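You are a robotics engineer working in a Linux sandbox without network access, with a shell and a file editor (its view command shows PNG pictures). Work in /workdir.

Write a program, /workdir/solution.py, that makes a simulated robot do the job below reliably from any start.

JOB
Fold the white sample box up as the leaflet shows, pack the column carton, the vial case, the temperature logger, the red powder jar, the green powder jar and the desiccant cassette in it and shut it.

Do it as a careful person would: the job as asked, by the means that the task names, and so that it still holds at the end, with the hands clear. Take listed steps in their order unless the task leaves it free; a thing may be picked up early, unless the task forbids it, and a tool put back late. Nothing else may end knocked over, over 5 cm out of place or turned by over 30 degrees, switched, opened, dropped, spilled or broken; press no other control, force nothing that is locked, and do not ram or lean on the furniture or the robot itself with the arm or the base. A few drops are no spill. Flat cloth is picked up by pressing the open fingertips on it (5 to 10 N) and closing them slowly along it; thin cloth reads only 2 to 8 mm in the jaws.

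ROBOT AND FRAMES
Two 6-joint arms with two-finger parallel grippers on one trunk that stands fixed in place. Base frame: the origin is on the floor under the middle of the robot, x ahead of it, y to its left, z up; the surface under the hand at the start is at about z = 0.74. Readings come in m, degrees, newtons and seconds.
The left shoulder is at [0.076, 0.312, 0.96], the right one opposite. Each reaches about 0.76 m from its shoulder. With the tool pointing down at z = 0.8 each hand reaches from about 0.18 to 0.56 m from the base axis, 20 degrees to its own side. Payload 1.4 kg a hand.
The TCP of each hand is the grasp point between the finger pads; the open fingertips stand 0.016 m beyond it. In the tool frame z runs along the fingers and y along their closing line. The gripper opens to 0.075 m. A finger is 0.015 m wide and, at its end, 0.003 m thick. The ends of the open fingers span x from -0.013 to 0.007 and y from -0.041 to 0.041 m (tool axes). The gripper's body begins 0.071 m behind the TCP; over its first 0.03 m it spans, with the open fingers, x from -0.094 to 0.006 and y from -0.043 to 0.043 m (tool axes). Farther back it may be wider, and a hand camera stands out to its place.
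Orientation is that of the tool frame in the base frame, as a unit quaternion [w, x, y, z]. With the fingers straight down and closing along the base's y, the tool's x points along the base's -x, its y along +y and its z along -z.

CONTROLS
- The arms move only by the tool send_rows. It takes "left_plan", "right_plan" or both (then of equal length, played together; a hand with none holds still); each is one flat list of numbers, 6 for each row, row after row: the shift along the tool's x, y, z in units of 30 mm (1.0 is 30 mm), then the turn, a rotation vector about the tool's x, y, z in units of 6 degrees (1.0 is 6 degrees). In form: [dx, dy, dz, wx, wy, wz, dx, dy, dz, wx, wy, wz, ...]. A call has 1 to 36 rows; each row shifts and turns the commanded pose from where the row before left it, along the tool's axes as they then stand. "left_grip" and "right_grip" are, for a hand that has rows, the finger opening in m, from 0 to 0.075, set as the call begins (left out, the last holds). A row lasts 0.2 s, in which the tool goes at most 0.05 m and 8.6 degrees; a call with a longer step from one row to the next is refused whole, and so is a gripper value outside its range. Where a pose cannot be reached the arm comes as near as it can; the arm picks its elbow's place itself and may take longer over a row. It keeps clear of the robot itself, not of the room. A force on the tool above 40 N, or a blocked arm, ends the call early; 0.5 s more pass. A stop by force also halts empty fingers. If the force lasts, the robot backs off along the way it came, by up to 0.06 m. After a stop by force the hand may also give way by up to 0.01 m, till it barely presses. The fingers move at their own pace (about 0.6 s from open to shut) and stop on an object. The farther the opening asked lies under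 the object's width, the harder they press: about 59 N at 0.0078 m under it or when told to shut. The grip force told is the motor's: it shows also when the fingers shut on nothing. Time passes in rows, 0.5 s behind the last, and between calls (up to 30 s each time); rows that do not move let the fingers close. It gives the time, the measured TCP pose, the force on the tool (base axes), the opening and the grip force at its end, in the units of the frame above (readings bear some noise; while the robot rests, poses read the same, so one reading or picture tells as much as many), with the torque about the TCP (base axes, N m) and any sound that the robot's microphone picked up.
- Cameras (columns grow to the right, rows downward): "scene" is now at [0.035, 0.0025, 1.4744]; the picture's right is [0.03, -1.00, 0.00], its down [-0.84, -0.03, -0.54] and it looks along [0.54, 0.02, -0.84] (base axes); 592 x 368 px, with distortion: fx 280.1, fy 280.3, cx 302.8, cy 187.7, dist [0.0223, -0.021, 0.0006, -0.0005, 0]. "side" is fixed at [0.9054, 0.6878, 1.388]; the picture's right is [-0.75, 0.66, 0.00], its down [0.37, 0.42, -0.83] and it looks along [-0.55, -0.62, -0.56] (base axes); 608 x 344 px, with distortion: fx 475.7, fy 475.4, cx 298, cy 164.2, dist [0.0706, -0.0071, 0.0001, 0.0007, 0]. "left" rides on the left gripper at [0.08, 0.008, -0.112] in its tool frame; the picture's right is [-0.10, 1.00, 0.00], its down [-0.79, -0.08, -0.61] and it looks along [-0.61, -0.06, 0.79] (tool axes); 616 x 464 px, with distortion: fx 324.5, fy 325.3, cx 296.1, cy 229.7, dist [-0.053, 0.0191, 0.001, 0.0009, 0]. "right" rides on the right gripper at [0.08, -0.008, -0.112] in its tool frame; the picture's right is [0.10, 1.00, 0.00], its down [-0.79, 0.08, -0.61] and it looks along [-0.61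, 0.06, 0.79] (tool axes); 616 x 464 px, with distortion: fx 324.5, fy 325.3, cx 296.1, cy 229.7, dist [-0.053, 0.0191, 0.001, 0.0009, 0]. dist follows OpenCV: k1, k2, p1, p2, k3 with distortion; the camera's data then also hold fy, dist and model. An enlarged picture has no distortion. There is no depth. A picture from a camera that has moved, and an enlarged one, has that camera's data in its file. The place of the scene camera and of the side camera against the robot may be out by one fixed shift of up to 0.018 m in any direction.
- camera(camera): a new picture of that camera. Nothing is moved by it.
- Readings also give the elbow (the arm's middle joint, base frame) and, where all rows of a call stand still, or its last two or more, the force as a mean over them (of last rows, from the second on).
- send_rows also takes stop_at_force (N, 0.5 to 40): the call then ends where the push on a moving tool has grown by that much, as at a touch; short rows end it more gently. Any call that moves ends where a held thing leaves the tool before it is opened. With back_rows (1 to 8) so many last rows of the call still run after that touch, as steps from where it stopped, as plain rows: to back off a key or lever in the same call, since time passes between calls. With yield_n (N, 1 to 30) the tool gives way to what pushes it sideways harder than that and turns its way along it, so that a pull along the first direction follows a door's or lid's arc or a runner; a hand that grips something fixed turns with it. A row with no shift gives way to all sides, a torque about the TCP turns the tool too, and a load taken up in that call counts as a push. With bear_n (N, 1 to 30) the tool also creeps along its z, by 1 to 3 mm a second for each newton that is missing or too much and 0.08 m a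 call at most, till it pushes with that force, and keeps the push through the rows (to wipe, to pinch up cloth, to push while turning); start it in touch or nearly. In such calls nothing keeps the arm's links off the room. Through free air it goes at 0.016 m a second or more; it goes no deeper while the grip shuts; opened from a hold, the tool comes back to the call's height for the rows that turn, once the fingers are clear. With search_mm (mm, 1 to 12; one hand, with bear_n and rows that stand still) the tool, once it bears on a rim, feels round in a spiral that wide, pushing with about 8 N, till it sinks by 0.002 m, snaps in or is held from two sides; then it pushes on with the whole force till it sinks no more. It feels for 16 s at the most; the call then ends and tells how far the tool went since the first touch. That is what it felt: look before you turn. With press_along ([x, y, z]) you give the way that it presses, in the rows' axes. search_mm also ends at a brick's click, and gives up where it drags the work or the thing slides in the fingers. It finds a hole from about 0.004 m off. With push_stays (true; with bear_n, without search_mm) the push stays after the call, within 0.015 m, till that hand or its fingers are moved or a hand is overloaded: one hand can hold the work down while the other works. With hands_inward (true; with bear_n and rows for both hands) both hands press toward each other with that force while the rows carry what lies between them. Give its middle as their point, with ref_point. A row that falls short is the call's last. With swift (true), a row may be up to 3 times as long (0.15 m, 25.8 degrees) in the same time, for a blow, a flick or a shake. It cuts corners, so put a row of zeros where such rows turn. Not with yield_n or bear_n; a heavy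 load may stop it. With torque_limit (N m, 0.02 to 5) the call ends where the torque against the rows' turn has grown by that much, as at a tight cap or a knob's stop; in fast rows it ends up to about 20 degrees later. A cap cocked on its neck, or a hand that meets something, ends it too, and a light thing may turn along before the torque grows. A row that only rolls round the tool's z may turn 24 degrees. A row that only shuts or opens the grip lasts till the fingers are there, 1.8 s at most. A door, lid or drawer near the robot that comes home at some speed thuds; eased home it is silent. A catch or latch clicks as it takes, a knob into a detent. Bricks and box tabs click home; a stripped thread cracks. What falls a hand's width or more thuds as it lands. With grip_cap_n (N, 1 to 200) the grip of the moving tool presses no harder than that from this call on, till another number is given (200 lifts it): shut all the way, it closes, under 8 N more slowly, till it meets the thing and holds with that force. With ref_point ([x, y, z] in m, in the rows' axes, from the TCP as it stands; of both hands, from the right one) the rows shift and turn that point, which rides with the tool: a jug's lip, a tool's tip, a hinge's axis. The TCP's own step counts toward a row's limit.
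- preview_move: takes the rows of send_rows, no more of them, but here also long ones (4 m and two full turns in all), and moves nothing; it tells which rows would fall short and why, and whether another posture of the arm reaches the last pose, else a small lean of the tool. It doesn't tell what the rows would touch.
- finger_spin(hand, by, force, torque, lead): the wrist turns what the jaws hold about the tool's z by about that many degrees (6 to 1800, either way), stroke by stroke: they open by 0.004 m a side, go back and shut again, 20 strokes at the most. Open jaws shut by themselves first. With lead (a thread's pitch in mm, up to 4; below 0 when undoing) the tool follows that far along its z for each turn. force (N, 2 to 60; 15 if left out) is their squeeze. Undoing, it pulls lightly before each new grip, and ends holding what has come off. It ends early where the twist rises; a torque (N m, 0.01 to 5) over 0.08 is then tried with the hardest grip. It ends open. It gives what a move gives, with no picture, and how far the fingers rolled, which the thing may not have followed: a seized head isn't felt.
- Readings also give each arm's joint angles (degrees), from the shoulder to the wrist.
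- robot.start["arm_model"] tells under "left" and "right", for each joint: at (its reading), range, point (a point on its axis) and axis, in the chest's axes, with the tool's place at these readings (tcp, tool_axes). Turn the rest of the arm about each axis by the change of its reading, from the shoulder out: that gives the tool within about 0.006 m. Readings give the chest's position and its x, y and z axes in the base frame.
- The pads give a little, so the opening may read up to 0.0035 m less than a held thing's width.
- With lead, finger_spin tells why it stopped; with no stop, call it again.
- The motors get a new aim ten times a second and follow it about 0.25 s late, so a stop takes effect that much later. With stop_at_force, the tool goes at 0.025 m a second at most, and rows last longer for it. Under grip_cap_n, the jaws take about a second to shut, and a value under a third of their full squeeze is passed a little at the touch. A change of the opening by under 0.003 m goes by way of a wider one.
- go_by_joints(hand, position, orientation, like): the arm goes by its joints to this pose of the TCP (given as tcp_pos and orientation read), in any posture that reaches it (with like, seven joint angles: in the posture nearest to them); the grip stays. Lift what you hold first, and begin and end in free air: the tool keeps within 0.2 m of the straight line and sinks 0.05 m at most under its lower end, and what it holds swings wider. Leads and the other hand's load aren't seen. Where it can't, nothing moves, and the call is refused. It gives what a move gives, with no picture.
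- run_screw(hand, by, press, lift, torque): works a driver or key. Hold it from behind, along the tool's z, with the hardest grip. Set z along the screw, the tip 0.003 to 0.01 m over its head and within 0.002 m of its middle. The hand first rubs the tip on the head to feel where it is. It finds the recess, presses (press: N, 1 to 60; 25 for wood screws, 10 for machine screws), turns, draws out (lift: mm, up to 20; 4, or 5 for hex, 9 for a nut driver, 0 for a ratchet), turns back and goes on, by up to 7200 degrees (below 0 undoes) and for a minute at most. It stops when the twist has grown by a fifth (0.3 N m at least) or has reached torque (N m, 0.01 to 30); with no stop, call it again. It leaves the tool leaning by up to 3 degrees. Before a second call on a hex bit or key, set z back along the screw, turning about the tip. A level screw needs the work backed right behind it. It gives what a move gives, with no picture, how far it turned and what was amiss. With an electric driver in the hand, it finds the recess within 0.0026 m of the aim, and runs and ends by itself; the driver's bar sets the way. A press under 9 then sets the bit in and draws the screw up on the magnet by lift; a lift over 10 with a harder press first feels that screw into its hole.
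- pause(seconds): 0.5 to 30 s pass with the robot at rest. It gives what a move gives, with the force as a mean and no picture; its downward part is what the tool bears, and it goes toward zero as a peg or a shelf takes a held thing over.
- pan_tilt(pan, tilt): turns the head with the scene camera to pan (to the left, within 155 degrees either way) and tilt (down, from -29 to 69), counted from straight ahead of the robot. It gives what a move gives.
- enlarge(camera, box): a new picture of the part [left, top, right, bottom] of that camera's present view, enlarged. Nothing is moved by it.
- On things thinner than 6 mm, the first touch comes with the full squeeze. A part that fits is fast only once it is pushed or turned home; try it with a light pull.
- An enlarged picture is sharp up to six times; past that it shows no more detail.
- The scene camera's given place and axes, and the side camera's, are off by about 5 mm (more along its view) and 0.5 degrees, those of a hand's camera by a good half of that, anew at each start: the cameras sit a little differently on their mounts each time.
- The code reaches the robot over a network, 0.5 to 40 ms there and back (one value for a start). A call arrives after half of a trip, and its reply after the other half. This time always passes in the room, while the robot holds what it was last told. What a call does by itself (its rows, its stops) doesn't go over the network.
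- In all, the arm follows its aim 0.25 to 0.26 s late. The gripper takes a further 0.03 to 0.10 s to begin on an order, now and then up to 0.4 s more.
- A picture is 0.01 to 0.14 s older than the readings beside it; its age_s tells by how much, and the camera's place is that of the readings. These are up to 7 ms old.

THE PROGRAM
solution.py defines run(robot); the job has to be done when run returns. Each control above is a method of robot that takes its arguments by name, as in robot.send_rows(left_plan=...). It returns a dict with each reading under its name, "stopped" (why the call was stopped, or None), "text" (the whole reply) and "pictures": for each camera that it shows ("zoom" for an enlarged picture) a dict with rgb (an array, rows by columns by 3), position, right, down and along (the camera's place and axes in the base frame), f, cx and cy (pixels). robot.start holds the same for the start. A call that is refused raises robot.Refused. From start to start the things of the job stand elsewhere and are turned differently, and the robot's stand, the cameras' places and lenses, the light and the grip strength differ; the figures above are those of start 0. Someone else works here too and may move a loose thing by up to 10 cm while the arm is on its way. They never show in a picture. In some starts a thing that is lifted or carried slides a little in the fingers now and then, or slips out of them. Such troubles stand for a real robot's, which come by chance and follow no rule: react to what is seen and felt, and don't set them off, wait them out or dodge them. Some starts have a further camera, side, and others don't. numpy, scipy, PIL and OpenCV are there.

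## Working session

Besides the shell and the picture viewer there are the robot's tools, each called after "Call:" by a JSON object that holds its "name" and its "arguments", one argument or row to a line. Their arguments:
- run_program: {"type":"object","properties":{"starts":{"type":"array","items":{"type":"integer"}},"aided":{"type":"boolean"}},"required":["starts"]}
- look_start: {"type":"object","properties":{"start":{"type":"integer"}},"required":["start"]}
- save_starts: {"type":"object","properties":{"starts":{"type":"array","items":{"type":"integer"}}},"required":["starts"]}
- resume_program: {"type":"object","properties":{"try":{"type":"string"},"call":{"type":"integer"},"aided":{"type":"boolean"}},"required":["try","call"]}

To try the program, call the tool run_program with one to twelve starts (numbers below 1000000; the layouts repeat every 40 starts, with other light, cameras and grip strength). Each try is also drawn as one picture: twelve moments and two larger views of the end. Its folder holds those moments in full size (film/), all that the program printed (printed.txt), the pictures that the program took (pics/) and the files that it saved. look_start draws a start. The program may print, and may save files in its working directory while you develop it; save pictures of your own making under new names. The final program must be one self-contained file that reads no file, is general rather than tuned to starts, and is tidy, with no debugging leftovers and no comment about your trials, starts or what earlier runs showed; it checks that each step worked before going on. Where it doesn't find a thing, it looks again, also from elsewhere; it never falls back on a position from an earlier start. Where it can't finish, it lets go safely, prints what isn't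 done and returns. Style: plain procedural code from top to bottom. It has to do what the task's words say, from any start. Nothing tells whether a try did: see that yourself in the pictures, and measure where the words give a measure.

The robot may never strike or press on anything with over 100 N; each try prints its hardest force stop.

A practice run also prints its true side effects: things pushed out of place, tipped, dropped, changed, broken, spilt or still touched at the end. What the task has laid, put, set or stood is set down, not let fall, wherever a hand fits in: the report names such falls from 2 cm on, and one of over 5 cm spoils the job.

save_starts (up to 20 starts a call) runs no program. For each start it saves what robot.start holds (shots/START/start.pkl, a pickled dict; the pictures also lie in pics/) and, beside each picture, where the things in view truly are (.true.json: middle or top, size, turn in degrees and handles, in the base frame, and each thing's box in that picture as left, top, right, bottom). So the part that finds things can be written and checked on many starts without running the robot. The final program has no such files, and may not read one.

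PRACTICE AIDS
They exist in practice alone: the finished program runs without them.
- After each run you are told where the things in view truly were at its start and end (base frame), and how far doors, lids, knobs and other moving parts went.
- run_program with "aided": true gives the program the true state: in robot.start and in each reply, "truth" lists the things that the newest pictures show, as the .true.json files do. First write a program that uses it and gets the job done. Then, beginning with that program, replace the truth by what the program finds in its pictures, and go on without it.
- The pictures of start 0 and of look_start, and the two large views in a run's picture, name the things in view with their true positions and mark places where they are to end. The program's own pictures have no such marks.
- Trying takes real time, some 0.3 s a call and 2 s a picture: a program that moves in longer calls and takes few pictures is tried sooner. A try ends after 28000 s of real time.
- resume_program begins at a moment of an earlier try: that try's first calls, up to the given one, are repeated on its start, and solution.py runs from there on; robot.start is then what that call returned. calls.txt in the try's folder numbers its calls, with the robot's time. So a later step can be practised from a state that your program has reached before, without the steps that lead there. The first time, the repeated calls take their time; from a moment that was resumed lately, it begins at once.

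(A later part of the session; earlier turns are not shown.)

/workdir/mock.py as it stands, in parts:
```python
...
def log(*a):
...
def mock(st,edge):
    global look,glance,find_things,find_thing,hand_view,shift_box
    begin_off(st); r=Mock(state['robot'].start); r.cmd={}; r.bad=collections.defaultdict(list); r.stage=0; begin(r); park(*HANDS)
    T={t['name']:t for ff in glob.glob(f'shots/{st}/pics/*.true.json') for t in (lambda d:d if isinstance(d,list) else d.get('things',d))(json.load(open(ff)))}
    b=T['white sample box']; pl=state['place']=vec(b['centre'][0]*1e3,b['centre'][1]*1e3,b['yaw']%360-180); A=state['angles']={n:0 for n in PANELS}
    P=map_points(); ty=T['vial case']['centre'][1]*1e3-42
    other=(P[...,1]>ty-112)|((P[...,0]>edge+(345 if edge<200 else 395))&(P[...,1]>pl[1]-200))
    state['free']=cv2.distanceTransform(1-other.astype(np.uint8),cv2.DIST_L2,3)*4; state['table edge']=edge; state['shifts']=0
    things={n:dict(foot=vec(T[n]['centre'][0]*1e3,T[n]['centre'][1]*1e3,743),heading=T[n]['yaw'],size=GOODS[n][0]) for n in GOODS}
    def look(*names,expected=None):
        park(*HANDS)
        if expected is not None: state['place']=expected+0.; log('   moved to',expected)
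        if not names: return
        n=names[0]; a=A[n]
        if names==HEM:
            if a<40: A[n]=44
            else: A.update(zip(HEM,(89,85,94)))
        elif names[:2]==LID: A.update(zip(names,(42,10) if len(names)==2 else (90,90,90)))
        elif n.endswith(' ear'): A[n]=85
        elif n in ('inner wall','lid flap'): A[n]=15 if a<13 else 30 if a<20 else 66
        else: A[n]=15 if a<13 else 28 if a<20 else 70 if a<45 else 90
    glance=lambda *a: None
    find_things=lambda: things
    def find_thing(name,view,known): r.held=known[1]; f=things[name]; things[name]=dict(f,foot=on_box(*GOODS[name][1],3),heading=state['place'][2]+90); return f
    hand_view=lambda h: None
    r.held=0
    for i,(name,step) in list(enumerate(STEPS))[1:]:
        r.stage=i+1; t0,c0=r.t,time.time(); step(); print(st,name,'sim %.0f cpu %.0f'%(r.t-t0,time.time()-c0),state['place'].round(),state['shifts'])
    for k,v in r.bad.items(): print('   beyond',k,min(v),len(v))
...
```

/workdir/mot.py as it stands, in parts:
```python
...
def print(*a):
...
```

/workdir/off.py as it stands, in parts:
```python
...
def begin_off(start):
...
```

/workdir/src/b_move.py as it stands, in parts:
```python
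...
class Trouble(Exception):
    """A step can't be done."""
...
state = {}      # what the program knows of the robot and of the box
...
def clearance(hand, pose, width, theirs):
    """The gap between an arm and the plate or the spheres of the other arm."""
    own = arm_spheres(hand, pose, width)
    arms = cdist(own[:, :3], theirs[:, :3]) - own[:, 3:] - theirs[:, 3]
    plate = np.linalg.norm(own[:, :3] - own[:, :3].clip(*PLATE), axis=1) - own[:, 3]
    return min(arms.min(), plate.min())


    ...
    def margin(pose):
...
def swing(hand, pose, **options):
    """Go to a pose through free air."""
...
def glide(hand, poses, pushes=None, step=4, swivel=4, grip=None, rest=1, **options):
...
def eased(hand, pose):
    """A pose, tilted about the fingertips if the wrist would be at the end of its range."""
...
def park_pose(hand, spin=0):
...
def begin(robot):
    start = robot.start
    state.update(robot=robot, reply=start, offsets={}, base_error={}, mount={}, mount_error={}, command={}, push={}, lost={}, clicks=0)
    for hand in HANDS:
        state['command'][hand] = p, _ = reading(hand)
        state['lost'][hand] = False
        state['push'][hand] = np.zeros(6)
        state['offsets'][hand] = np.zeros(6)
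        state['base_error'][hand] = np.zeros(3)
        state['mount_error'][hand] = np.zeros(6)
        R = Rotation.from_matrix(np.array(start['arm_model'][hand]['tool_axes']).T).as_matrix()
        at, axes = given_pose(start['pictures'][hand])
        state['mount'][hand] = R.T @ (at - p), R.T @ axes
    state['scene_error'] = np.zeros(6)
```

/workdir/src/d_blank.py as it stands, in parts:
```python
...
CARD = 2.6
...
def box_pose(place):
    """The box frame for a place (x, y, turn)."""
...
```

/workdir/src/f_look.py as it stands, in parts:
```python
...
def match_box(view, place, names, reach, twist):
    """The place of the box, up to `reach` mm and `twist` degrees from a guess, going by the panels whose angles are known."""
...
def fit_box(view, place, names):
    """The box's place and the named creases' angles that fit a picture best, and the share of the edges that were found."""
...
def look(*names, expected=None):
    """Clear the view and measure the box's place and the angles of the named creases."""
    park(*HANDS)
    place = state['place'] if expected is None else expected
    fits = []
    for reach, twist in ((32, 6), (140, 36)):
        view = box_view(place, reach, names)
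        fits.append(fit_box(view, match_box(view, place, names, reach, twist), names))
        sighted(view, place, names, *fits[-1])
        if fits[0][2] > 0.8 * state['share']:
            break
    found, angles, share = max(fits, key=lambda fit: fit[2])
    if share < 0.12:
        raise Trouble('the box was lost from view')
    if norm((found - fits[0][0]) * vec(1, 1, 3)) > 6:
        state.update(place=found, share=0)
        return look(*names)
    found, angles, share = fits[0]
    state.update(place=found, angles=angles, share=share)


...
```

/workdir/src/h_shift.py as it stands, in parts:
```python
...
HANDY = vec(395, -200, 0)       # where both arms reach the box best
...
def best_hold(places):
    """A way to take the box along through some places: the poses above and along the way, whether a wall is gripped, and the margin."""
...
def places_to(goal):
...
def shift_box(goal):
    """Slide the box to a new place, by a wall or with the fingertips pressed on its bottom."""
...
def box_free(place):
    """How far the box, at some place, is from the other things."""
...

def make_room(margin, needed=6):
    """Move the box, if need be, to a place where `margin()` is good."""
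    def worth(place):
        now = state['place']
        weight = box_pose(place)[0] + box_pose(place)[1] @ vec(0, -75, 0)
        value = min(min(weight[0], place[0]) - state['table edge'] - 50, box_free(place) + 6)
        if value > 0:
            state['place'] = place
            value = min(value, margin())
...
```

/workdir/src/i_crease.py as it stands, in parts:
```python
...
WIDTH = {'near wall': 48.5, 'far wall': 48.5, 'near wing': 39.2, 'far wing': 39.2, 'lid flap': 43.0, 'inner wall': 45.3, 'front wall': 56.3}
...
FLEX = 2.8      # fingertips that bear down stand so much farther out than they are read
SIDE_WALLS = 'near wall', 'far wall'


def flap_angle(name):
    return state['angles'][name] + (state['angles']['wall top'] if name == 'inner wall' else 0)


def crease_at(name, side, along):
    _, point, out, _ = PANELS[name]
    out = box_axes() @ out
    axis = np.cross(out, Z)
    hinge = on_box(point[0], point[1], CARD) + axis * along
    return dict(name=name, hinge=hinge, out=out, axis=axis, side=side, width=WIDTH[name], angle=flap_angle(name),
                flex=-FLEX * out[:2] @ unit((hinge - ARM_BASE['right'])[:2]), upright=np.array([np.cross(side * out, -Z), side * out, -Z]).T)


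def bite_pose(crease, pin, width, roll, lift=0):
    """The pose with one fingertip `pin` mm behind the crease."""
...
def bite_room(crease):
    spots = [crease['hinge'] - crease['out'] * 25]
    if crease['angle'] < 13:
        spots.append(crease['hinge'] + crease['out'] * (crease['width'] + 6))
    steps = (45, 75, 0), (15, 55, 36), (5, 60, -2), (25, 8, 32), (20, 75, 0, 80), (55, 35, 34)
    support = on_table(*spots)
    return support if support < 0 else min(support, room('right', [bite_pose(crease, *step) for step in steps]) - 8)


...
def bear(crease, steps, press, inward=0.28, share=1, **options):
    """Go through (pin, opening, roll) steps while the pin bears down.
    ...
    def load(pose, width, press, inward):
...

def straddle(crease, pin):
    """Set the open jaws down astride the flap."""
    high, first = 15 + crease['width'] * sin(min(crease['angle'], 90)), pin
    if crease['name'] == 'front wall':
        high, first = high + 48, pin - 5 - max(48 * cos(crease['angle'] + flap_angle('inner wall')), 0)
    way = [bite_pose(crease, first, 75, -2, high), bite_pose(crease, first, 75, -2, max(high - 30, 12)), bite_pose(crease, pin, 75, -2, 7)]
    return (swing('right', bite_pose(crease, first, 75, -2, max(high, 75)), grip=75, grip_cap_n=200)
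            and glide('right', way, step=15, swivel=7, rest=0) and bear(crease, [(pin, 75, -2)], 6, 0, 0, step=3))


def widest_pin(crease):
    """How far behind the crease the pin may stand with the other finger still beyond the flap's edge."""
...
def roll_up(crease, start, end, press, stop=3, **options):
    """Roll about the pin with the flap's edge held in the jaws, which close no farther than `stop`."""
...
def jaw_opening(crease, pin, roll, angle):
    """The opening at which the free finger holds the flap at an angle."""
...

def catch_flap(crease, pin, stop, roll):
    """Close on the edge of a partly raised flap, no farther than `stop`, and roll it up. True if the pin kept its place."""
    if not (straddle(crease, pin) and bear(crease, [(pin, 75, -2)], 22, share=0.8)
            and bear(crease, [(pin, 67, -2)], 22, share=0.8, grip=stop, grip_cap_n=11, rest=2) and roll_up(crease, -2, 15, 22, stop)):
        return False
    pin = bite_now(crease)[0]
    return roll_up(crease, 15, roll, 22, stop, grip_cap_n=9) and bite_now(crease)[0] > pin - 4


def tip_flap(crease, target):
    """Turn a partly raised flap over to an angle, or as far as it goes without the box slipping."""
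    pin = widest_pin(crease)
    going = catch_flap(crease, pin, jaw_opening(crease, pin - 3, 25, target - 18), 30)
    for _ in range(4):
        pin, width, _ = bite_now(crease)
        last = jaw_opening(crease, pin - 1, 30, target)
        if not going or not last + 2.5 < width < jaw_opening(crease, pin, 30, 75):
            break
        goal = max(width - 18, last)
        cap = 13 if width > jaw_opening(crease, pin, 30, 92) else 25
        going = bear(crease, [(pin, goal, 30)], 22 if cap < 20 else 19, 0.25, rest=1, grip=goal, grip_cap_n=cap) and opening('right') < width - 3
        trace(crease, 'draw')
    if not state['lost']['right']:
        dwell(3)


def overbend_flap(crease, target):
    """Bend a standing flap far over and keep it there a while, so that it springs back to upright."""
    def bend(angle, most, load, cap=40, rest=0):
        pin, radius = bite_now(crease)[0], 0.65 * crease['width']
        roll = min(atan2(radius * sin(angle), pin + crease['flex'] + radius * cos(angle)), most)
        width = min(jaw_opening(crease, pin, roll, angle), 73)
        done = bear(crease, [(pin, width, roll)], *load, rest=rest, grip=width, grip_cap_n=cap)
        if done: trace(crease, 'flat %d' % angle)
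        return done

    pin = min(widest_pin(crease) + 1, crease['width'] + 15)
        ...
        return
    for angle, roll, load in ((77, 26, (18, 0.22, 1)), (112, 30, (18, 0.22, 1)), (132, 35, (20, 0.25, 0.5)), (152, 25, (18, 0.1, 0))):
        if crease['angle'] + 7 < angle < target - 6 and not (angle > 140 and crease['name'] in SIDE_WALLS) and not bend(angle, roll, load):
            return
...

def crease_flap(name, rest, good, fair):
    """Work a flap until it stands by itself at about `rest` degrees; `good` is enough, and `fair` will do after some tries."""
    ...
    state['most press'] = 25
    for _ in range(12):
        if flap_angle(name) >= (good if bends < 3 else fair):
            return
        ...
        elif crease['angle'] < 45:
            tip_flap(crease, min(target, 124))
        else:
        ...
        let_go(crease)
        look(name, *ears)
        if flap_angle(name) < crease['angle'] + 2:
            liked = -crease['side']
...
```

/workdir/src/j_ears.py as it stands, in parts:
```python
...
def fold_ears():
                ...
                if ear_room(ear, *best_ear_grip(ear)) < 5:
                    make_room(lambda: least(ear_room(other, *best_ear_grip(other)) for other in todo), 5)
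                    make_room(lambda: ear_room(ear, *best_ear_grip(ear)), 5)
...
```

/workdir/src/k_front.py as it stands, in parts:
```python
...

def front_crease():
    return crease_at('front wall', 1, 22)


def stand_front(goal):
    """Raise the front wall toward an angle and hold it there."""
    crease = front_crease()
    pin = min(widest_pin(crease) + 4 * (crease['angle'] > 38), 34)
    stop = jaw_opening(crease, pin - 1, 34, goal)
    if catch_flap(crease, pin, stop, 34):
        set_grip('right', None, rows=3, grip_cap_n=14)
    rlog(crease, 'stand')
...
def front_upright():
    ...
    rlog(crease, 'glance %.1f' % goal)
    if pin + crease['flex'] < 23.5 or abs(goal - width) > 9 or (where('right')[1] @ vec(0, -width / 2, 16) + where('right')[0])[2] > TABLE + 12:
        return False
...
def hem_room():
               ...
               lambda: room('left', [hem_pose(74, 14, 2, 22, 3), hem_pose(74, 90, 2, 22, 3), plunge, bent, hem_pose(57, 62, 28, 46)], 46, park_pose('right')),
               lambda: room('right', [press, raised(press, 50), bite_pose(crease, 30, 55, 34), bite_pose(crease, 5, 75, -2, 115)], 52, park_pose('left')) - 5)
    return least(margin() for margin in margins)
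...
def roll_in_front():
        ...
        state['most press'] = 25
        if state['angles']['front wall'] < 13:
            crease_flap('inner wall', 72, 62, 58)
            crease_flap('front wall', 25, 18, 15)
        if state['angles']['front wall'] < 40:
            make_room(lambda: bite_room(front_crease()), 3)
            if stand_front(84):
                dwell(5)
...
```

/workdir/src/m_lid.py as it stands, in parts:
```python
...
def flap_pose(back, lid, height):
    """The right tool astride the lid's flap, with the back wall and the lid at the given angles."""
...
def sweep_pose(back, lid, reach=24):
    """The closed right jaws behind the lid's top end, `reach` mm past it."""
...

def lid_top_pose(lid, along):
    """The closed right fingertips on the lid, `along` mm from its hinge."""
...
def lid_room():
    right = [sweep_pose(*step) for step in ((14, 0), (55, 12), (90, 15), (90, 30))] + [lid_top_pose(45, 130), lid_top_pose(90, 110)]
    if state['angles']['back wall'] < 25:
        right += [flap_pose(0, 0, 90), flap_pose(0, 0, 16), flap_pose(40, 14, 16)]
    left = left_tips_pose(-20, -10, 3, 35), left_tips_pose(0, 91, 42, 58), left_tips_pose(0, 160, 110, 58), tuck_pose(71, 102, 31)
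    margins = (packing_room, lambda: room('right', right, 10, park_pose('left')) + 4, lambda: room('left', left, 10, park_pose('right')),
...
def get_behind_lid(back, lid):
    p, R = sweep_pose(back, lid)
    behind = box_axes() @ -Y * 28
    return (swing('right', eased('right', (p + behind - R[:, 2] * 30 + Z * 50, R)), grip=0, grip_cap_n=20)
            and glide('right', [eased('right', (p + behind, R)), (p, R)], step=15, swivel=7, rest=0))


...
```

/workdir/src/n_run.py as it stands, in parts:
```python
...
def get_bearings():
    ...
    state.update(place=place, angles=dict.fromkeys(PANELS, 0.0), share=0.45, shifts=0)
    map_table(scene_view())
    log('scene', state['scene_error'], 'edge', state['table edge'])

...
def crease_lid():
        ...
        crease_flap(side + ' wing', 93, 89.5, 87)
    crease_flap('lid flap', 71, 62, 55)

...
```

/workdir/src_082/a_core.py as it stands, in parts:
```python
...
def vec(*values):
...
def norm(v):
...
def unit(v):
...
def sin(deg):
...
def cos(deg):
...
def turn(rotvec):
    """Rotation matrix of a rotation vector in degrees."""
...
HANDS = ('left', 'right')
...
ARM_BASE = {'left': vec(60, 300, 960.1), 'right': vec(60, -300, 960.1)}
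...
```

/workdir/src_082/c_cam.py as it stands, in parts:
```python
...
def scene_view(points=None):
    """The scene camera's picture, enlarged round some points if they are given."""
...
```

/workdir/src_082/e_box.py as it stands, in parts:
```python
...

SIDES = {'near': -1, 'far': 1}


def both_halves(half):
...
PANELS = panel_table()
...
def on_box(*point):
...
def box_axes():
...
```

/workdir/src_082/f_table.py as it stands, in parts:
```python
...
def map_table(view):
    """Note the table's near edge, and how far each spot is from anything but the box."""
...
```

```bash
cd /workdir && cp -r src src_083 && python3 - <<'E'
import re
def sub(f,a,b,n=1):
    t=open('src/'+f).read(); assert t.count(a)>=1,(f,a); assert n==0 or t.count(a)==n,(f,a,t.count(a)); open('src/'+f,'w').write(t.replace(a,b))
# wall of the room
sub('b_move.py','''    """The gap between an arm and the plate or the spheres of the other arm."""''','''    """The gap between an arm and the plate, the spheres of the other arm or the end of the work area."""''')
sub('b_move.py','''    return min(arms.min(), plate.min())''','''    return min(arms.min(), plate.min(), (own[:, 1] - own[:, 3]).min() - state['right end'] + 10)''')
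sub('b_move.py','''    state['scene_error'] = np.zeros(6)''','''    state.update({'scene_error': np.zeros(6), 'right end': -np.inf})''')
sub('n_run.py','''    map_table(scene_view())
''','''    state['right end'] = place[1] - 520
    map_table(scene_view())
''')
# make_room
t=open('src/h_shift.py').read(); i=t.index('def make_room')
t=t[:i]+'''def footing(place):
    """How far the box's weight lies behind the table's edge."""
    p, B = box_pose(place)
    return min(p[0], (p + B @ vec(0, -75, 0))[0]) - state['table edge']


def can_shift(goal):
    way = places_to(goal)
    return min(box_free(place) for place in way[1:-1]) > min(box_free(way[0]), 4) - 2 and best_hold(way)[2] > -6


def better_place(margin, present, enough):
    """The handiest place at which `margin()` is enough, or else the one with the most; None if no place beats the present margin."""
    now = state['place']

    def cost(place):
        return norm((place - now) * vec(1, 0.7, 3)) + 0.8 * norm((place - HANDY) * vec(1, 0.7, 4))

    flat = max(state['angles'][name] for name in SIDE_WALLS) <= 60
    places = [vec(x, y, angle) for x in range(320, 501, 12) for y in range(-368, 25, 28) for angle in ([now[2]] if flat else range(-24, 25, 8))]
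    places = sorted((place for place in places if footing(place) > 50 and norm((place - now) * vec(1, 1, 3)) > 8), key=cost)
    best, most = None, -np.inf
    for place in places[:900]:
        if box_free(place) < 4:
            continue
        state['place'] = place
        value = margin()
        state['place'] = now
        worth = min(value, enough + 10) - 0.04 * max(cost(place) - cost(places[0]) - 60, 0)
        if value > present + 3 and worth > most and can_shift(place):
            best, most = place, worth
            if worth >= enough:
                break
    return best


def make_room(margin, needed=6, must=-25):
    """Move the box, if need be, to a place where `margin()` is good."""
    for _ in range(4):
        present = min(margin(), 2 * (footing(state['place']) - 35))
        goal = better_place(margin, present, needed + 9) if present < needed else None
        if goal is None:
            break
        log('  make room', round(present), goal)
        state['shifts'] += 1
        if state['shifts'] > 40:
            break
        shift_box(goal)
    if margin() < must:
        raise Trouble('no place was found where the arms reach the box')
'''
open('src/h_shift.py','w').write(t)
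sub('j_ears.py','''for other in todo), 5)''','''for other in todo), 5, -np.inf)''')
sub('e_box.py','''SIDES = {'near': -1, 'far': 1}
''','''SIDES = {'near': -1, 'far': 1}
SIDE_WALLS = 'near wall', 'far wall'
''')
sub('i_crease.py','''SIDE_WALLS = 'near wall', 'far wall'
''','')
sub('i_crease.py','''    return state['angles'][name] + (state['angles']['wall top'] if name == 'inner wall' else 0)
''','''    """A flap's angle; the narrow wall top counts toward the walls on either side of it."""
    return state['angles'][name] + state['angles']['wall top'] * {'inner wall': 1, 'front wall': 0.12}.get(name, 0)
''')
sub('i_crease.py','''def crease_at(name, side, along):
    _, point, out, _ = PANELS[name]
    out = box_axes() @ out
    axis = np.cross(out, Z)
    hinge = on_box(point[0], point[1], CARD) + axis * along
    return dict(name=name, hinge=hinge, out=out, axis=axis, side=side, width=WIDTH[name], angle=flap_angle(name),
                flex=-FLEX * out[:2] @ unit((hinge - ARM_BASE['right'])[:2]), upright=np.array([np.cross(side * out, -Z), side * out, -Z]).T)
''','''def crease_at(name, side, along, lean=0):
    """A spot `along` a crease. `side` tells which finger pins the card; `lean` lifts the fingers' sloping edge."""
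    _, point, out, _ = PANELS[name]
    out = box_axes() @ out
    axis = np.cross(out, Z)
    hinge = on_box(point[0], point[1], CARD) + axis * along
    return dict(name=name, hinge=hinge, out=out, axis=axis, side=side, width=WIDTH[name], angle=flap_angle(name),
                flex=-FLEX * out[:2] @ unit((hinge - ARM_BASE['right'])[:2]),
                upright=np.array([np.cross(side * out, -Z), side * out, -Z]).T @ turn(-Y * lean))
''')
sub('i_crease.py','''    spots = [crease['hinge'] - crease['out'] * 25]
    if crease['angle'] < 13:
        spots.append(crease['hinge'] + crease['out'] * (crease['width'] + 6))
    steps = (45, 75, 0), (15, 55, 36), (5, 60, -2), (25, 8, 32), (20, 75, 0, 80), (55, 35, 34)
''','''    spots, steps = [crease['hinge'] - crease['out'] * 25], [(20, 75, 0, 80), (20, 75, -2)]
    if crease['angle'] < 13:
        spots.append(crease['hinge'] + crease['out'] * (crease['width'] + 6))
        steps += [(5, 60, -2), (12, 52, 35)]
    elif crease['angle'] < 45:
        steps += [(22, 55, 30), (22, 14, 31)]
    else:
        steps += [(52, 75, 0), (48, 35, 34), (40, 20, 34)]
''')
sub('i_crease.py','''def straddle(crease, pin):
    """Set the open jaws down astride the flap."""
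    high, first = 15 + crease['width'] * sin(min(crease['angle'], 90)), pin
    if crease['name'] == 'front wall':
        high, first = high + 48, pin - 5 - max(48 * cos(crease['angle'] + flap_angle('inner wall')), 0)
    way = [bite_pose(crease, first, 75, -2, high), bite_pose(crease, first, 75, -2, max(high - 30, 12)), bite_pose(crease, pin, 75, -2, 7)]
    return (swing('right', bite_pose(crease, first, 75, -2, max(high, 75)), grip=75, grip_cap_n=200)
            and glide('right', way, step=15, swivel=7, rest=0) and bear(crease, [(pin, 75, -2)], 6, 0, 0, step=3))
''','''def straddle(crease, pin, roll=-2):
    """Set the open jaws down astride the flap."""
    high, first = 15 + crease['width'] * sin(min(crease['angle'], 90)), pin
    if crease['name'] == 'front wall':
        high, first = high + 48, pin - 5 - max(48 * cos(crease['angle'] + flap_angle('inner wall')), 0)
    way = [bite_pose(crease, first, 75, roll, high), bite_pose(crease, first, 75, roll, max(high - 30, 12)), bite_pose(crease, pin, 75, roll, 7)]
    return (swing('right', bite_pose(crease, first, 75, roll, max(high, 75)), grip=75, grip_cap_n=200)
            and glide('right', way, step=15, swivel=7, rest=0) and bear(crease, [(pin, 75, roll)], 6, 0, 0, step=3))
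''')
sub('i_crease.py','''def catch_flap(crease, pin, stop, roll):
    """Close on the edge of a partly raised flap, no farther than `stop`, and roll it up. True if the pin kept its place."""
    if not (straddle(crease, pin) and bear(crease, [(pin, 75, -2)], 22, share=0.8)
            and bear(crease, [(pin, 67, -2)], 22, share=0.8, grip=stop, grip_cap_n=11, rest=2) and roll_up(crease, -2, 15, 22, stop)):
        return False
''','''def catch_flap(crease, pin, stop, roll, start=-2):
    """Close on the edge of a partly raised flap, no farther than `stop`, and roll it up. True if the pin kept its place."""
    if not (straddle(crease, pin, start) and bear(crease, [(pin, 75, start)], 22, share=0.8)
            and bear(crease, [(pin, 67, start)], 22, share=0.8, grip=stop, grip_cap_n=11, rest=2) and roll_up(crease, start, 15, 22, stop)):
        return False
''')
sub('i_crease.py','''    pin = widest_pin(crease)
    going = catch_flap''','''    # Seen from the front, a half-raised far flap can't be told from a lower one.
    pin = min(widest_pin(crease), 27 if crease['name'] == 'far wall' else 40)
    going = catch_flap''')
sub('i_crease.py','''    for angle, roll, load in ((77, 26, (18, 0.22, 1)), (112, 30, (18, 0.22, 1)), (132, 35, (20, 0.25, 0.5)), (152, 25, (18, 0.1, 0))):
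        if crease['angle'] + 7 < angle < target - 6 and''','''    for angle, roll, load in ((77, 26, (18, 0.22, 1)), (112, 30, (18, 0.22, 1)), (132, 35, (20, 0.25, 0.5)), (152, 25, (18, 0.1, 0))):
        if crease['angle'] + 14 < angle < target - 6 and''')
sub('i_crease.py','''    for _ in range(12):
        if flap_angle(name) >=''','''    for _ in range(16):
        if flap_angle(name) >=''')
sub('i_crease.py','''tip_flap(crease, min(target, 124))''','''tip_flap(crease, min(target, 140 if name == 'inner wall' else 124))''')
sub('i_crease.py','''        look(name, *ears)
''','''        look(name, *ears if bends else ())
''')
# hem
sub('k_front.py','''def front_crease():
    return crease_at('front wall', 1, 22)
''','''FRONT_ROLL = 31


def front_crease():
    return crease_at('front wall', 1, 28, 4.5)
''')
sub('k_front.py','''    pin = min(widest_pin(crease) + 4 * (crease['angle'] > 38), 34)
    stop = jaw_opening(crease, pin - 1, 34, goal)
    if catch_flap(crease, pin, stop, 34):
''','''    pin = widest_pin(crease) + 3.5 * (crease['angle'] > 38)
    pin, start = min(pin, 32.5), np.clip(1.6 * (pin - 32.5), 0, 10) - 2
    if catch_flap(crease, pin, jaw_opening(crease, pin - 1, FRONT_ROLL, goal), FRONT_ROLL, start):
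''')
sub('k_front.py','''crease['flex'] < 23.5''','''crease['flex'] < 26.5''')
sub('k_front.py','''bite_pose(crease, 30, 55, 34)''','''bite_pose(crease, 30, 55, FRONT_ROLL)''')
sub('k_front.py','''            crease_flap('inner wall', 72, 62, 58)
''','''            crease_flap('inner wall', 81, 62, 58)
''')
sub('k_front.py','''        if state['angles']['front wall'] < 13:''','''        if flap_angle('front wall') < 13:''')
sub('k_front.py','''        if state['angles']['front wall'] < 40:''','''        if flap_angle('front wall') < 42.5:''')
sub('k_front.py','''            if stand_front(84):''','''            if stand_front(82):''')
sub('n_run.py',"crease_flap('lid flap', 71, 62, 55)","crease_flap('lid flap', 66, 60, 55)")
sub('f_look.py',"if share < 0.12:","if share < 0.06:")
# lid
sub('m_lid.py','''    if state['angles']['back wall'] < 25:
        right += [flap_pose(0, 0, 90), flap_pose(0, 0, 16), flap_pose(40, 14, 16)]
''','''    if state['angles']['back wall'] < 25:
        right += [flap_pose(0, 0, 90), flap_pose(0, 0, 16), flap_pose(40, 14, 16), behind_lid_pose(14, 0)]
''')
sub('m_lid.py','''def lid_top_pose(''','''def behind_lid_pose(back, lid, up=0):
    p, R = sweep_pose(back, lid)
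    return eased('right', (p + box_axes() @ vec(0, -28, up), R))


def lid_top_pose(''')
sub('m_lid.py','''    p, R = sweep_pose(back, lid)
    behind = box_axes() @ -Y * 28
    return (swing('right', eased('right', (p + behind - R[:, 2] * 30 + Z * 50, R)), grip=0, grip_cap_n=20)
            and glide('right', [eased('right', (p + behind, R)), (p, R)], step=15, swivel=7, rest=0))
''','''    return (swing('right', behind_lid_pose(back, lid, 70), grip=0, grip_cap_n=20)
            and glide('right', [behind_lid_pose(back, lid), sweep_pose(back, lid)], step=15, swivel=7, rest=0))
''')
sub('m_lid.py','''[sweep_pose(*step) for step in ((14, 0), (55, 12), (90, 15), (90, 30))] + [lid_top_pose(45, 130), lid_top_pose(90, 110)]''',
 '''[sweep_pose(*step) for step in ((55, 12), (90, 15), (90, 30))] + [behind_lid_pose(40, 0), lid_top_pose(45, 130), lid_top_pose(90, 110)]''')
E
sed -i "s/state\['table edge'\]=edge; state\['shifts'\]=0/state['table edge']=edge; state['shifts']=0; state['right end']=pl[1]-520/" mock.py; cat t14.py; cat src/c_cam.py | sed -n 1,90p
```

```text
from off import *
import sys,time
begin_off(17)
for h in HANDS:
    p,R=park_pose(h); q=Rotation.from_matrix(R).as_quat(); state['reply'][h+'_tcp_pos']=p/1000; state['reply'][h+'_orientation']=np.roll(q,1); state['command'][h]=p,R
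run=sys.argv[1]
tn=lambda n:n.replace('near','right').replace('far','left').replace('right wall','right side').replace('left wall','left side').replace(' wing',' lid wing')
for st in sys.argv[2:]:
    out=[]; t=time.time(); go=False
    for f in sorted(glob.glob(f'runs/{run}_start{st}/looks/0*.pkl')):
        L=pickle.load(open(f,'rb')); names=L['names']
        go=go or (names and names[0] in ('inner wall',))
        if not go: continue
        state['angles']=dict(L['before']); state['place']=L['place']
        if L['before']['front wall']>85: state['angles'].update({**dict.fromkeys(SIDE_WALLS, 89), **{side + ' front ear': 90 for side in SIDES}})
        pl,A,sh=fit_box(L['view'],match_box(L['view'],L['place'],names,32,6),names)
        T={x['name'][17:]:x['now'] for x in L['truth'] if 'now' in x}
        b=[x for x in L['truth'] if x['name']=='white sample box'][0]; tp=vec(b['centre'][0]*1e3,b['centre'][1]*1e3,b['yaw']%360-180)
        out.append('%s %s old %s w%.0f,%.0f %.2f %s'%(f[-8:-4],' '.join(n[:7]+'=%.0f'%A[n]+('(%.0f)'%T[tn(n)] if tn(n) in T else '') for n in names),[round(L['angles'][n]) for n in names],A['near wall'],A['far wall'],sh,(pl-tp).round()))
    print(st,'\n   '.join(out),round(time.time()-t))


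# ---------------------------------------------------------------- cameras
# A view is a dict with a picture, its lens and the camera's true pose (columns: right, down, along).

def given_pose(picture):
    axes = np.array([picture['right'], picture['down'], picture['along']], float).T
    return np.array(picture['position']) * 1000, Rotation.from_matrix(axes).as_matrix()


def compose(a, b):
    return a[0] + a[1] @ b[0], a[1] @ b[1]


def invert(a):
    return -a[1].T @ a[0], a[1].T


def nudged(pose, change):
    """A pose shifted and turned along its own axes."""
    return compose(pose, (change[:3], turn(change[3:])))


def difference(a, b):
    """The change that takes pose a to pose b."""
    p, R = compose(invert(a), b)
    return np.concatenate([p, rotvec(R)])


def make_view(picture, pose):
    rgb = np.asarray(picture['rgb'])
    dist = picture.get('dist')
    return dict(rgb=rgb, gray=cv2.GaussianBlur(rgb.astype(np.float32).mean(2), (0, 0), 0.7), pose=pose,
                f=vec(picture['f'], picture.get('fy') or picture['f']), centre=vec(picture['cx'], picture['cy']),
                dist=np.zeros(5) if dist is None else np.asarray(dist, float))


def hand_camera_pose(hand, tool, error=None):
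    return nudged(compose(tool, state['mount'][hand]), state['mount_error'][hand] if error is None else error)


def hand_view(hand):
    picture = state['robot'].camera(camera=hand)['pictures'][hand]
    read = compose(given_pose(picture), invert(state['mount'][hand]))
    view = make_view(picture, hand_camera_pose(hand, to_true(hand, read)))
    view.update(hand=hand, read=read)
    return view


def scene_view(points=None):
    """The scene camera's picture, enlarged round some points if they are given."""
    if points is None:
        picture = state['robot'].camera(camera='scene')['pictures']['scene']
        view = state['scene'] = make_view(picture, nudged(given_pose(picture), state['scene_error']))
    else:
        height, width = state['scene']['gray'].shape
        pixels = project(state['scene'], points)
        low, high = pixels.min(0), pixels.max(0)
        half = np.minimum(max(high[0] - low[0], (high[1] - low[1]) * width / height) / 2 * vec(1, height / width), vec(width, height) / 2)
        middle = np.clip((low + high) / 2, half, vec(width, height) - half)
        box = [int(v) for v in np.concatenate([middle - half, middle + half])]
        picture = state['robot'].enlarge(camera='scene', box=box)['pictures']['zoom']
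        view = make_view(picture, nudged(given_pose(picture), state['scene_error']))
    view['given'] = given_pose(picture)
    return view


def project(view, points, pose=None):
    at, axes = view['pose'] if pose is None else pose
    local = (np.asarray(points, float) - at) @ axes
    depth = np.maximum(local[..., 2], 10)
    x, y = np.clip(local[..., 0] / depth, -3, 3), np.clip(local[..., 1] / depth, -3, 3)
    k1, k2, p1, p2, k3 = view['dist']
    r2 = np.minimum(x * x + y * y, 2.5)
    gain = 1 + r2 * (k1 + r2 * (k2 + r2 * k3))
    bent = np.stack([x * gain + 2 * p1 * x * y + p2 * (r2 + 2 * x * x), y * gain + p1 * (r2 + 2 * y * y) + 2 * p2 * x * y], -1)
    return view['centre'] + view['f'] * bent


def overhead(view, image, corner, shape, size, height):
    """An image of the view laid flat on the level plane at `height`: rows run along x, columns along y."""
    rows, columns = np.mgrid[:shape[0], :shape[1]]
    points = np.stack([corner[0] + rows * size, corner[1] + columns * size, np.full(shape, height)], -1)
    pixels = project(view, points).astype(np.float32)
    limit = vec(image.shape[1], image.shape[0]) - 2
    seen = np.all((pixels > 1) & (pixels < limit), -1) & ((points - view['pose'][0]) @ view['pose'][1][:, 2] > 30)
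    return cv2.remap(image, pixels[..., 0], pixels[..., 1], cv2.INTER_LINEAR, borderMode=cv2.BORDER_REPLICATE), seen
```

```bash
cd /workdir && cat > t16.py <<'E'
from off import *
import sys
begin_off(17)
for h in HANDS:
    p,R=park_pose(h); q=Rotation.from_matrix(R).as_quat(); state['reply'][h+'_tcp_pos']=p/1000; state['reply'][h+'_orientation']=np.roll(q,1); state['command'][h]=p,R
for st in sys.argv[1:]:
    out=[]
    for f in sorted(glob.glob(f'runs/083_start{st}/looks/0*.pkl')):
        L=pickle.load(open(f,'rb')); names=L['names']
        if not names or names[0]!='far wall' or L['angles']['far wall']>62: continue
        state['angles']={**L['before'],'far front ear':0,'far back ear':0}; state['place']=L['place']
        pl,A,sh=fit_box(L['view'],match_box(L['view'],L['place'],names[:1],32,6),names[:1])
        T={x['name'][17:]:x['now'] for x in L['truth'] if 'now' in x}
        out.append('%.0f>%.0f%s'%(L['angles']['far wall'],A['far wall'],'(%.0f)'%T['left side'] if 'left side' in T else ''))
    print(st,' '.join(out))
E
python3 t16.py 1 11 12 15 17 3 4 5 6 8 9; (python3 mock.py "((0,300),(4,308),(15,318))" > m1.txt 2>&1 &  python3 mock.py "((12,195),(13,165),(2,175))" > m2.txt 2>&1; wait); cat m1.txt m2.txt; grep -h "^scene" runs/083_*/log.txt | awk '{print $NF}' | xargs
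```

```text
1 15>15 28>32
11 11>11 24>27 60>59
12 12>12 26>27
15 8>10 19>20 24>27
17 18>18 39>42
3 16>16 16>25 41>28 12>13 15>28 15>23
4 9>9 15>15 29>29 58>61
5 12>12 26>27 54>54
6 6>6 14>21 32>32 36>36
8 9>9 34>26 57>57
9 12>12 21>22 27>28
0 the side walls sim 231 cpu 3 [ 380. -256.   -8.] 2
0 the ears sim 119 cpu 10 [ 416. -256.    0.] 3
0 the front wall sim 277 cpu 2 [ 380. -200.   -8.] 4
0 the lid's wings and flap sim 294 cpu 6 [ 380. -144.    0.] 6
0 the back wall sim 70 cpu 1 [ 368. -116.    0.] 7
0 packing sim 153 cpu 1 [ 368. -116.    0.] 7
0 shutting the lid sim 51 cpu 0 [ 368. -116.    0.] 7
4 the side walls sim 242 cpu 4 [ 392. -312.    8.] 2
4 the ears sim 118 cpu 11 [ 428. -312.    0.] 3
4 the front wall sim 278 cpu 3 [ 392. -200.  -16.] 4
4 the lid's wings and flap sim 298 cpu 11 [ 416. -116.   -8.] 6
4 the back wall sim 70 cpu 1 [392. -88.   0.] 7
4 packing sim 150 cpu 1 [392. -88.   0.] 7
4 shutting the lid sim 50 cpu 0 [392. -88.   0.] 7
15 the side walls sim 218 cpu 5 [ 404. -312.   24.] 1
15 the ears sim 149 cpu 12 [ 392. -256.    8.] 4
15 the front wall sim 277 cpu 3 [ 392. -200.   -8.] 5
15 the lid's wings and flap sim 299 cpu 8 [ 404. -144.    0.] 7
15 the back wall sim 71 cpu 5 [ 380. -144.    0.] 8
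15 packing sim 152 cpu 1 [ 380. -144.    0.] 8
15 shutting the lid sim 51 cpu 2 [ 380. -144.    0.] 8
12 the side walls sim 196 cpu 2 [387. -58. -33.] 0
12 the ears sim 120 cpu 3 [ 368. -200.    0.] 1
12 the front wall sim 277 cpu 2 [ 380. -200.   -8.] 2
12 the lid's wings and flap sim 293 cpu 3 [ 404. -172.   -8.] 4
12 the back wall sim 71 cpu 2 [404. -60.   0.] 5
12 packing sim 150 cpu 1 [404. -60.   0.] 5
12 shutting the lid sim 51 cpu 0 [404. -60.   0.] 5
13 the side walls sim 196 cpu 4 [ 339. -260.  -19.] 0
13 the ears sim 119 cpu 1 [ 368. -284.    0.] 1
13 the front wall sim 277 cpu 2 [ 368. -228.   -8.] 2
13 the lid's wings and flap sim 268 cpu 2 [ 368. -228.    0.] 3
13 the back wall sim 72 cpu 2 [ 320. -172.    8.] 4
13 packing sim 155 cpu 1 [ 320. -172.    8.] 4
13 shutting the lid sim 51 cpu 0 [ 320. -172.    8.] 4
2 the side walls sim 210 cpu 5 [ 332. -256.  -16.] 1
2 the ears sim 119 cpu 1 [ 368. -228.   -8.] 2
2 the front wall sim 260 cpu 2 [ 368. -228.   -8.] 2
2 the lid's wings and flap sim 269 cpu 2 [ 380. -200.    0.] 3
2 the back wall sim 71 cpu 1 [ 368. -116.    0.] 4
2 packing sim 150 cpu 1 [ 368. -116.    0.] 4
2 shutting the lid sim 51 cpu 0 [ 368. -116.    0.] 4
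300.0 204.0 188.0 200.0 300.0 252.0 252.0 300.0 252.0 300.0 252.0 192.0
```

```bash
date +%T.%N; sleep 4; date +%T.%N
```

```text
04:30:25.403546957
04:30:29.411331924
```

```bash
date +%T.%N; sleep 4; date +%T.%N
```

```text
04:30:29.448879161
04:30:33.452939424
```

```bash
cd /workdir && cat e38.py; cat runs/080*/log.txt | cut -c1-190
```

```text
def top_pose(lid, s, roll=25, lean=10):
    p, Q = panel_pose('lid', angles={'back wall': 90, 'lid': lid})
    R = box_axes() @ turn(X * roll) @ turn(-Y * lean) @ DOWN
    return p + Q @ vec(0, -135.1 - s, -1) - R @ TIP, R
def tuck_pose(lid, flap, r, roll=52):
    p, Q = panel_pose('lid flap', angles={'back wall': 90, 'lid': lid, 'lid flap': flap})
    R = box_axes() @ turn(-X * roll) @ DOWN
    return p + Q @ vec(0, -297.4 - r, -1) - R @ TIP, R
def stop_pose(y, z, roll=58):
    R = box_axes() @ turn(-X * roll) @ DOWN
    return on_box(0, y, z) - R @ TIP, R
def say(tag): log(tag, fresh('B L LF'), (true_place() - state['place']).round() if true_place() is not None else '', [t['tilt'] for t in _DEV['truth'] if t['name'] == 'white sample box'], 'R', tip('right')[1:].round(), wrist_force('right')[1:], 'L', tip('left')[1:].round(), wrist_force('left')[1:])
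def both(right, left, rpush, lpush, rest=2):
    rows = {'right': glide_rows('right', right, rpush), 'left': glide_rows('left', left, lpush)}
    n = max(map(len, rows.values()))
    return send({h: [r[int(i * len(r) / n)] for i in range(n)] + r[-1:] * rest for h, r in rows.items()})
def run(robot):
    robot = _Proxy(robot); restore(robot, '079_start17', 'packed'); look()
    swing('left', stop_pose(130, 100), grip=0, grip_cap_n=20); arrive('left', stop_pose(110, 42), stop_pose(91, 42), step=15); say('stop')
    for step in ((60, 14), (78, 14), (90, 16), (90, 30)):
        sweep([step], rest=0); say(step)
    for lid, s in ((45, 130), (58, 118)):
        glide('right', [top_pose(lid, s)], bx((0, cos(lid), -sin(lid))) * 1.2, step=8, rest=2); say(lid)
    if norm((true_place() - state['place'])[:2]) > 12: return
    glide('left', [stop_pose(135, 50), stop_pose(135, 100)], step=15, rest=0)
    glide('right', [top_pose(70, 110)], -Z * 1.2, step=8, rest=2); say(70); sync()
    checkpoint('low')
    arrive('left', tuck_pose(70, 50, 34), step=15, grip=0); say('near')
    for flap, f in ((70, 1), (88, 3), (102, 5)):
        glide('left', [tuck_pose(71, flap, 31)], bx((0, cos(70 + flap), -sin(70 + flap))) * f, rest=2); say('tuck%d' % flap)
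    snap('side', (0, 0, 50), 140)
    both([top_pose(78, 110)], [tuck_pose(76, 102, 30)], -Z * 3, bx((0, -5, 0))); say('down')
    glide('right', [top_pose(82, 110)], -Z * 4, rest=2); say('82')
    p, R = where('left')
    glide('left', [(p + bx((0, 25, 15)), R), (p + bx((0, 110, 70)), R)], step=20, rest=0); say('left out'); checkpoint('tucked')
    for f in (6, 12):
        glide('right', [top_pose(91, 110)], -Z * f, rest=2); say(f)
    checkpoint('shut'); set_grip('right', None, rows=30); say('dwell')
    lift_off('right', 60); say('off'); state['reply'] = robot.pause(seconds=20); say('later')
    snap('side', (0, 0, 50), 140)
   look #514 t1014  [ 359. -112.    0.]
stop L=10 LF=77 [ 0. -1. -0.] [0] R [-239.  111.] [-0.   1.1] L [91. 42.] [-2.3 -1.2]
(60, 14) L=12 LF=77 [ 0. -1. -0.] [0] R [-146.  175.] [ 0.7 -0.7] L [91. 41.] [-2.2 -1.2]
(78, 14) L=15 LF=77 [ 0. -1. -0.] [0] R [-92. 185.] [-0.1  1.8] L [91. 41.] [-2.2 -1.1]
(90, 16) L=18 LF=77 [ 0. -1. -0.] [0] R [-51. 180.] [ 1.2 -0.9] L [91. 41.] [-2.2 -1.1]
(90, 30) L=30 LF=77 [ 0.  0. -1.] [0] R [-21. 167.] [0.6 1.1] L [91. 41.] [-2.2 -1.1]
45 L=46 LF=77 [ 0.  0. -1.] [0] R [  6. 142.] [-1.6  2.6] L [91. 41.] [-2.2 -1.1]
58 B=90 L=60 LF=77 [ 0.  0. -1.] [0] R [ 14. 111.] [ 0.2 -1.5] L [91. 41.] [-2.1 -1.1]
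70 B=90 L=72 LF=77 [ 0. -1. -1.] [0] R [17. 87.] [ 0.2 -2.5] L [141.  99.] [-3.1 -0.2]
CHECKPOINT low call 526 t 1037.2 nS~89 fS~89 nFE~90 fFE~90 nBE~86 fBE~85 F=89 T=85 I=94 B=90 L=72 nW=93 fW=90 LF=77 box [ 359. -113.   -1.]
near B=90 L=72 LF=77 [ 0. -1. -0.] [0] R [17. 86.] [ 0.1 -2.2] L [97. 89.] [-2.8 -1.4]
tuck70 B=90 L=72 LF=77 [ 0. -1. -0.] [0] R [17. 86.] [ 0.  -2.1] L [92. 79.] [-3.6 -1.8]
tuck88 B=90 L=72 LF=85 [ 0. -1. -0.] [0] R [17. 86.] [ 0.2 -2.2] L [81. 76.] [-4.4 -1.5]
tuck102 B=88 L=74 LF=104 [ 0. -1. -0.] [0] R [15. 86.] [ 0.3 -1.7] L [71. 73.] [-4.9 -0.8]
down B=87 L=84 LF=101 [ 0. -1. -0.] [0] R [17. 70.] [ 0.9 -3.6] L [73. 59.] [-4.   0.7]
82 L=88 LF=95 [ 0. -2. -0.] [0] R [18. 63.] [ 1.3 -3.3] L [74. 57.] [-4.4  1.2]
left out L=88 LF=90 [ 0. -2. -0.] [0] R [18. 62.] [ 0.6 -2.1] L [187. 129.] [-0.9  0.3]
CHECKPOINT tucked call 535 t 1050.1 nS=89 fS~89 nFE~90 fFE~90 nBE~86 fBE~85 F=89 T=85 I=94 B~87 L=88 nW=93 fW=90 LF=90 box [ 359. -114.   -1.]
6 B=91 L=92 LF=89 [ 0. -2. -0.] [0] R [19. 48.] [ 1.5 -6.5] L [187. 129.] [-0.9  0.2]
12 B=91 L=92 LF=89 [ 0. -2. -0.] [0] R [20. 47.] [  2.1 -12.6] L [187. 129.] [-1.   0.2]
CHECKPOINT shut call 537 t 1053.2 nS=90 fS~89 nFE~90 fFE~90 nBE~86 fBE~85 F=89 T=85 I=94 B=91 L=92 nW=93 fW~90 LF=89 box [ 359. -114.   -1.]
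dwell B=91 L=92 LF=89 [ 0. -2. -0.] [0] R [20. 47.] [  2.1 -12.9] L [187. 129.] [-1.1 -0. ]
off L=91 LF=88 [ 0. -2. -0.] [0] R [ 20. 105.] [-1.4  2.2] L [188. 129.] [-1.2 -0.1]
later L=91 LF=88 [ 0. -2. -0.] [0] R [ 21. 106.] [-1.7  2.5] L [188. 130.] [-1.5 -0.2]
```

```bash
cd /workdir && sed -n '/CHECKPOINT s2/,/CHECKPOINT s3/p' runs/083_start1/log.txt | cut -c1-120; python3 brief.py 083 5 | cut -c1-420; python3 brief.py 083 6 | cut -c1-200
```

```text
CHECKPOINT s2_136 t 269.1
   real 578 cpu 26
  look #146 t298 nFE=87 () [ 346. -170.  -15.] 0.35 
  make room -10 [ 368. -200.   -8.] 11
  shifted wall
  look #155 t319  () [ 366. -201.   -8.] 0.35 
  look #165 t346 nBE=83 (nBE=85) [ 357. -194.   -5.] 0.36 
  look #175 t374 fBE=85 (fBE=87) [ 356. -194.   -5.] 0.35 
  look #185 t400 fFE=66 () [ 377. -225.    1.] -0.06 ERR [-5.  -8.8 -6.8]
  look #186 t400 fFE=78 () [ 383. -216.    8.] 0.29 
  look #187 t400 fFE=78 () [ 383. -217.    8.] 0.36 
  look #197 t437 fFE=88 () [ 383. -217.    8.] 0.36 
CHECKPOINT s3_197 t 437.3
start0 |1 nW=76 ERR nW=76 ERR @390,-234,-2 ERR @444,-54,-4 ERR
start1 |-1 ^47 nW=21(22) |-1 ^78 nW=36(38) |-1 ^131 nW=78(75) |-1 ^160 nW=96(94) |1 ^29 fW=13(14) |1 ^56 fW=38(36) |1 ^121 fW=69(69) |1 ^157 fW=93(92) |-1 ^54 LF=24(26) |-1 ^132 LF=74(75)
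start11 |-1 ^53 nW=24(25) |-1 ^128 nW=76(73) |-1 ^161 nW=96(95) |1 ^26 fW=13(13) |1 ^53 fW=29(31) |1 ^118 fW=66(67) |1 ^151 fW=88(88) |1 ^162 fW=96(96) |-1 ^51 LF=21(24) |-1 ^134 LF=76(76)
start12 |-1 ^3 nW=3(3) |-1 ^48 nW=22(22) |-1 ^76 nW=40(41) |-1 ^132 nW=76(75) |-1 ^161 nW=96(95) |1 ^22 fW=8 |1 ^47 fW=25(22) |1 ^116 fW=67(66) |1 ^140 fW=82(82) |1 ^162 fW=96(95) |-1 ^52 LF=25(25) |-1 ^133 LF=74(76)
start15 @442,-173,-0 |1 ^24 nW=14(14) @393,-200,-0 |-1 ^66 nW=34(35) |-1 ^128 nW=74(73) |-1 ^160 nW=96(94) |1 ^29 fW=24(23) |1 ^123 fW=69(70) |1 ^157 fW=92(92) |-1 ^52 LF=21(25) |-1 ^131 LF=74(75)
start17 @401,-176,-0 |1 ^48 nW=21(22) |1 ^124 nW=71(71) |1 ^159 nW=94(94) |1 ^27 fW=14(15) |1 ^54 fW=42(34) |1 ^122 fW=71(71) |1 ^156 fW=92(91) |-1 ^27 LF=15(14) |-1 ^132 LF=72(75)
start3 
start4 @381,-256,-24 |1 STOPb nW=-8(0) |-1 nW=-14(0) |1 nW=-14(0) |-1 nW=-14(0) |1 nW=-18(0) |-1 nW=-14(0) |-1 nW=-14(0) |1 nW=-18(0) |-1 nW=-14(0) |-1
start5 @370,-120,7 |1 ^48 nW=20(22) |1 ^120 nW=67(68) |1 ^157 nW=92(92) |1 ^27 fW=20(19) |1 ^106 fW=62(59) |1 ^138 fW=81(80) |1 ^161 fW=96(95) |-1 ^54 LF=25(26) |-1 ^134 LF=73(76)
start6 @419,-148,7 |1 ^46 nW=20(21) @392,-144,0 |1 ^69 nW=36(37) |1 ^122 nW=69(69) |1 ^74 STOPf ^71 nW=69(69) |-1 ^158 nW=93(92) |1 ^25 STOPf ^13 fW=14(13) |1 ^49 fW=40(33) |1 ^127 fW=74(73) |1 ^157 fW=93(92) |-1 ^52 LF=24(25) |-1 ^134 LF=73(77)
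start8 @404,-178,-1 |1 ^25 nW=20(20) |1 ^73 nW=38(39) |1 ^128 nW=73(73) |1 ^159 nW=94(93) |1 ^29 STOPf ^15 fW=15 |1 ^58 fW=42(37) |1 ^120 fW=70(70) |1 ^156 fW=93(92) |-1 ^55 LF=28(27) |-1 ^132 LF=73(75)
start9 @403,-204,-9 |1 ^43 nW=19(19) |1 ^72 nW=37(38) |1 ^125 nW=74(71) |1 ^160 nW=95(94) |1 ^28 fW=24(23) |1 ^124 fW=70(71) |1 ^158 fW=93(93) |-1 ^51 LF=25(24) |-1 ^133 LF=74(76)
start0 B=20 L=6 ERR B=70 L=88 ERR @390,-232,-2 ERR @443,-55,-4 ERR
start1 @354,-146,7 B=41 L=-1(0)
start11 @369,-119,-1 B=45 L=-5(0)
start12 @356,-117,-1 STOPf B=20 L=-6(-1) B=45 L=-6(0)
start15 
start17 @380,-118,-0 B=45 L=-6(0)
start5 
start6 
start8 @358,-119,-1
start9 @343,-148,-0 B=45 L=-5(0)
```

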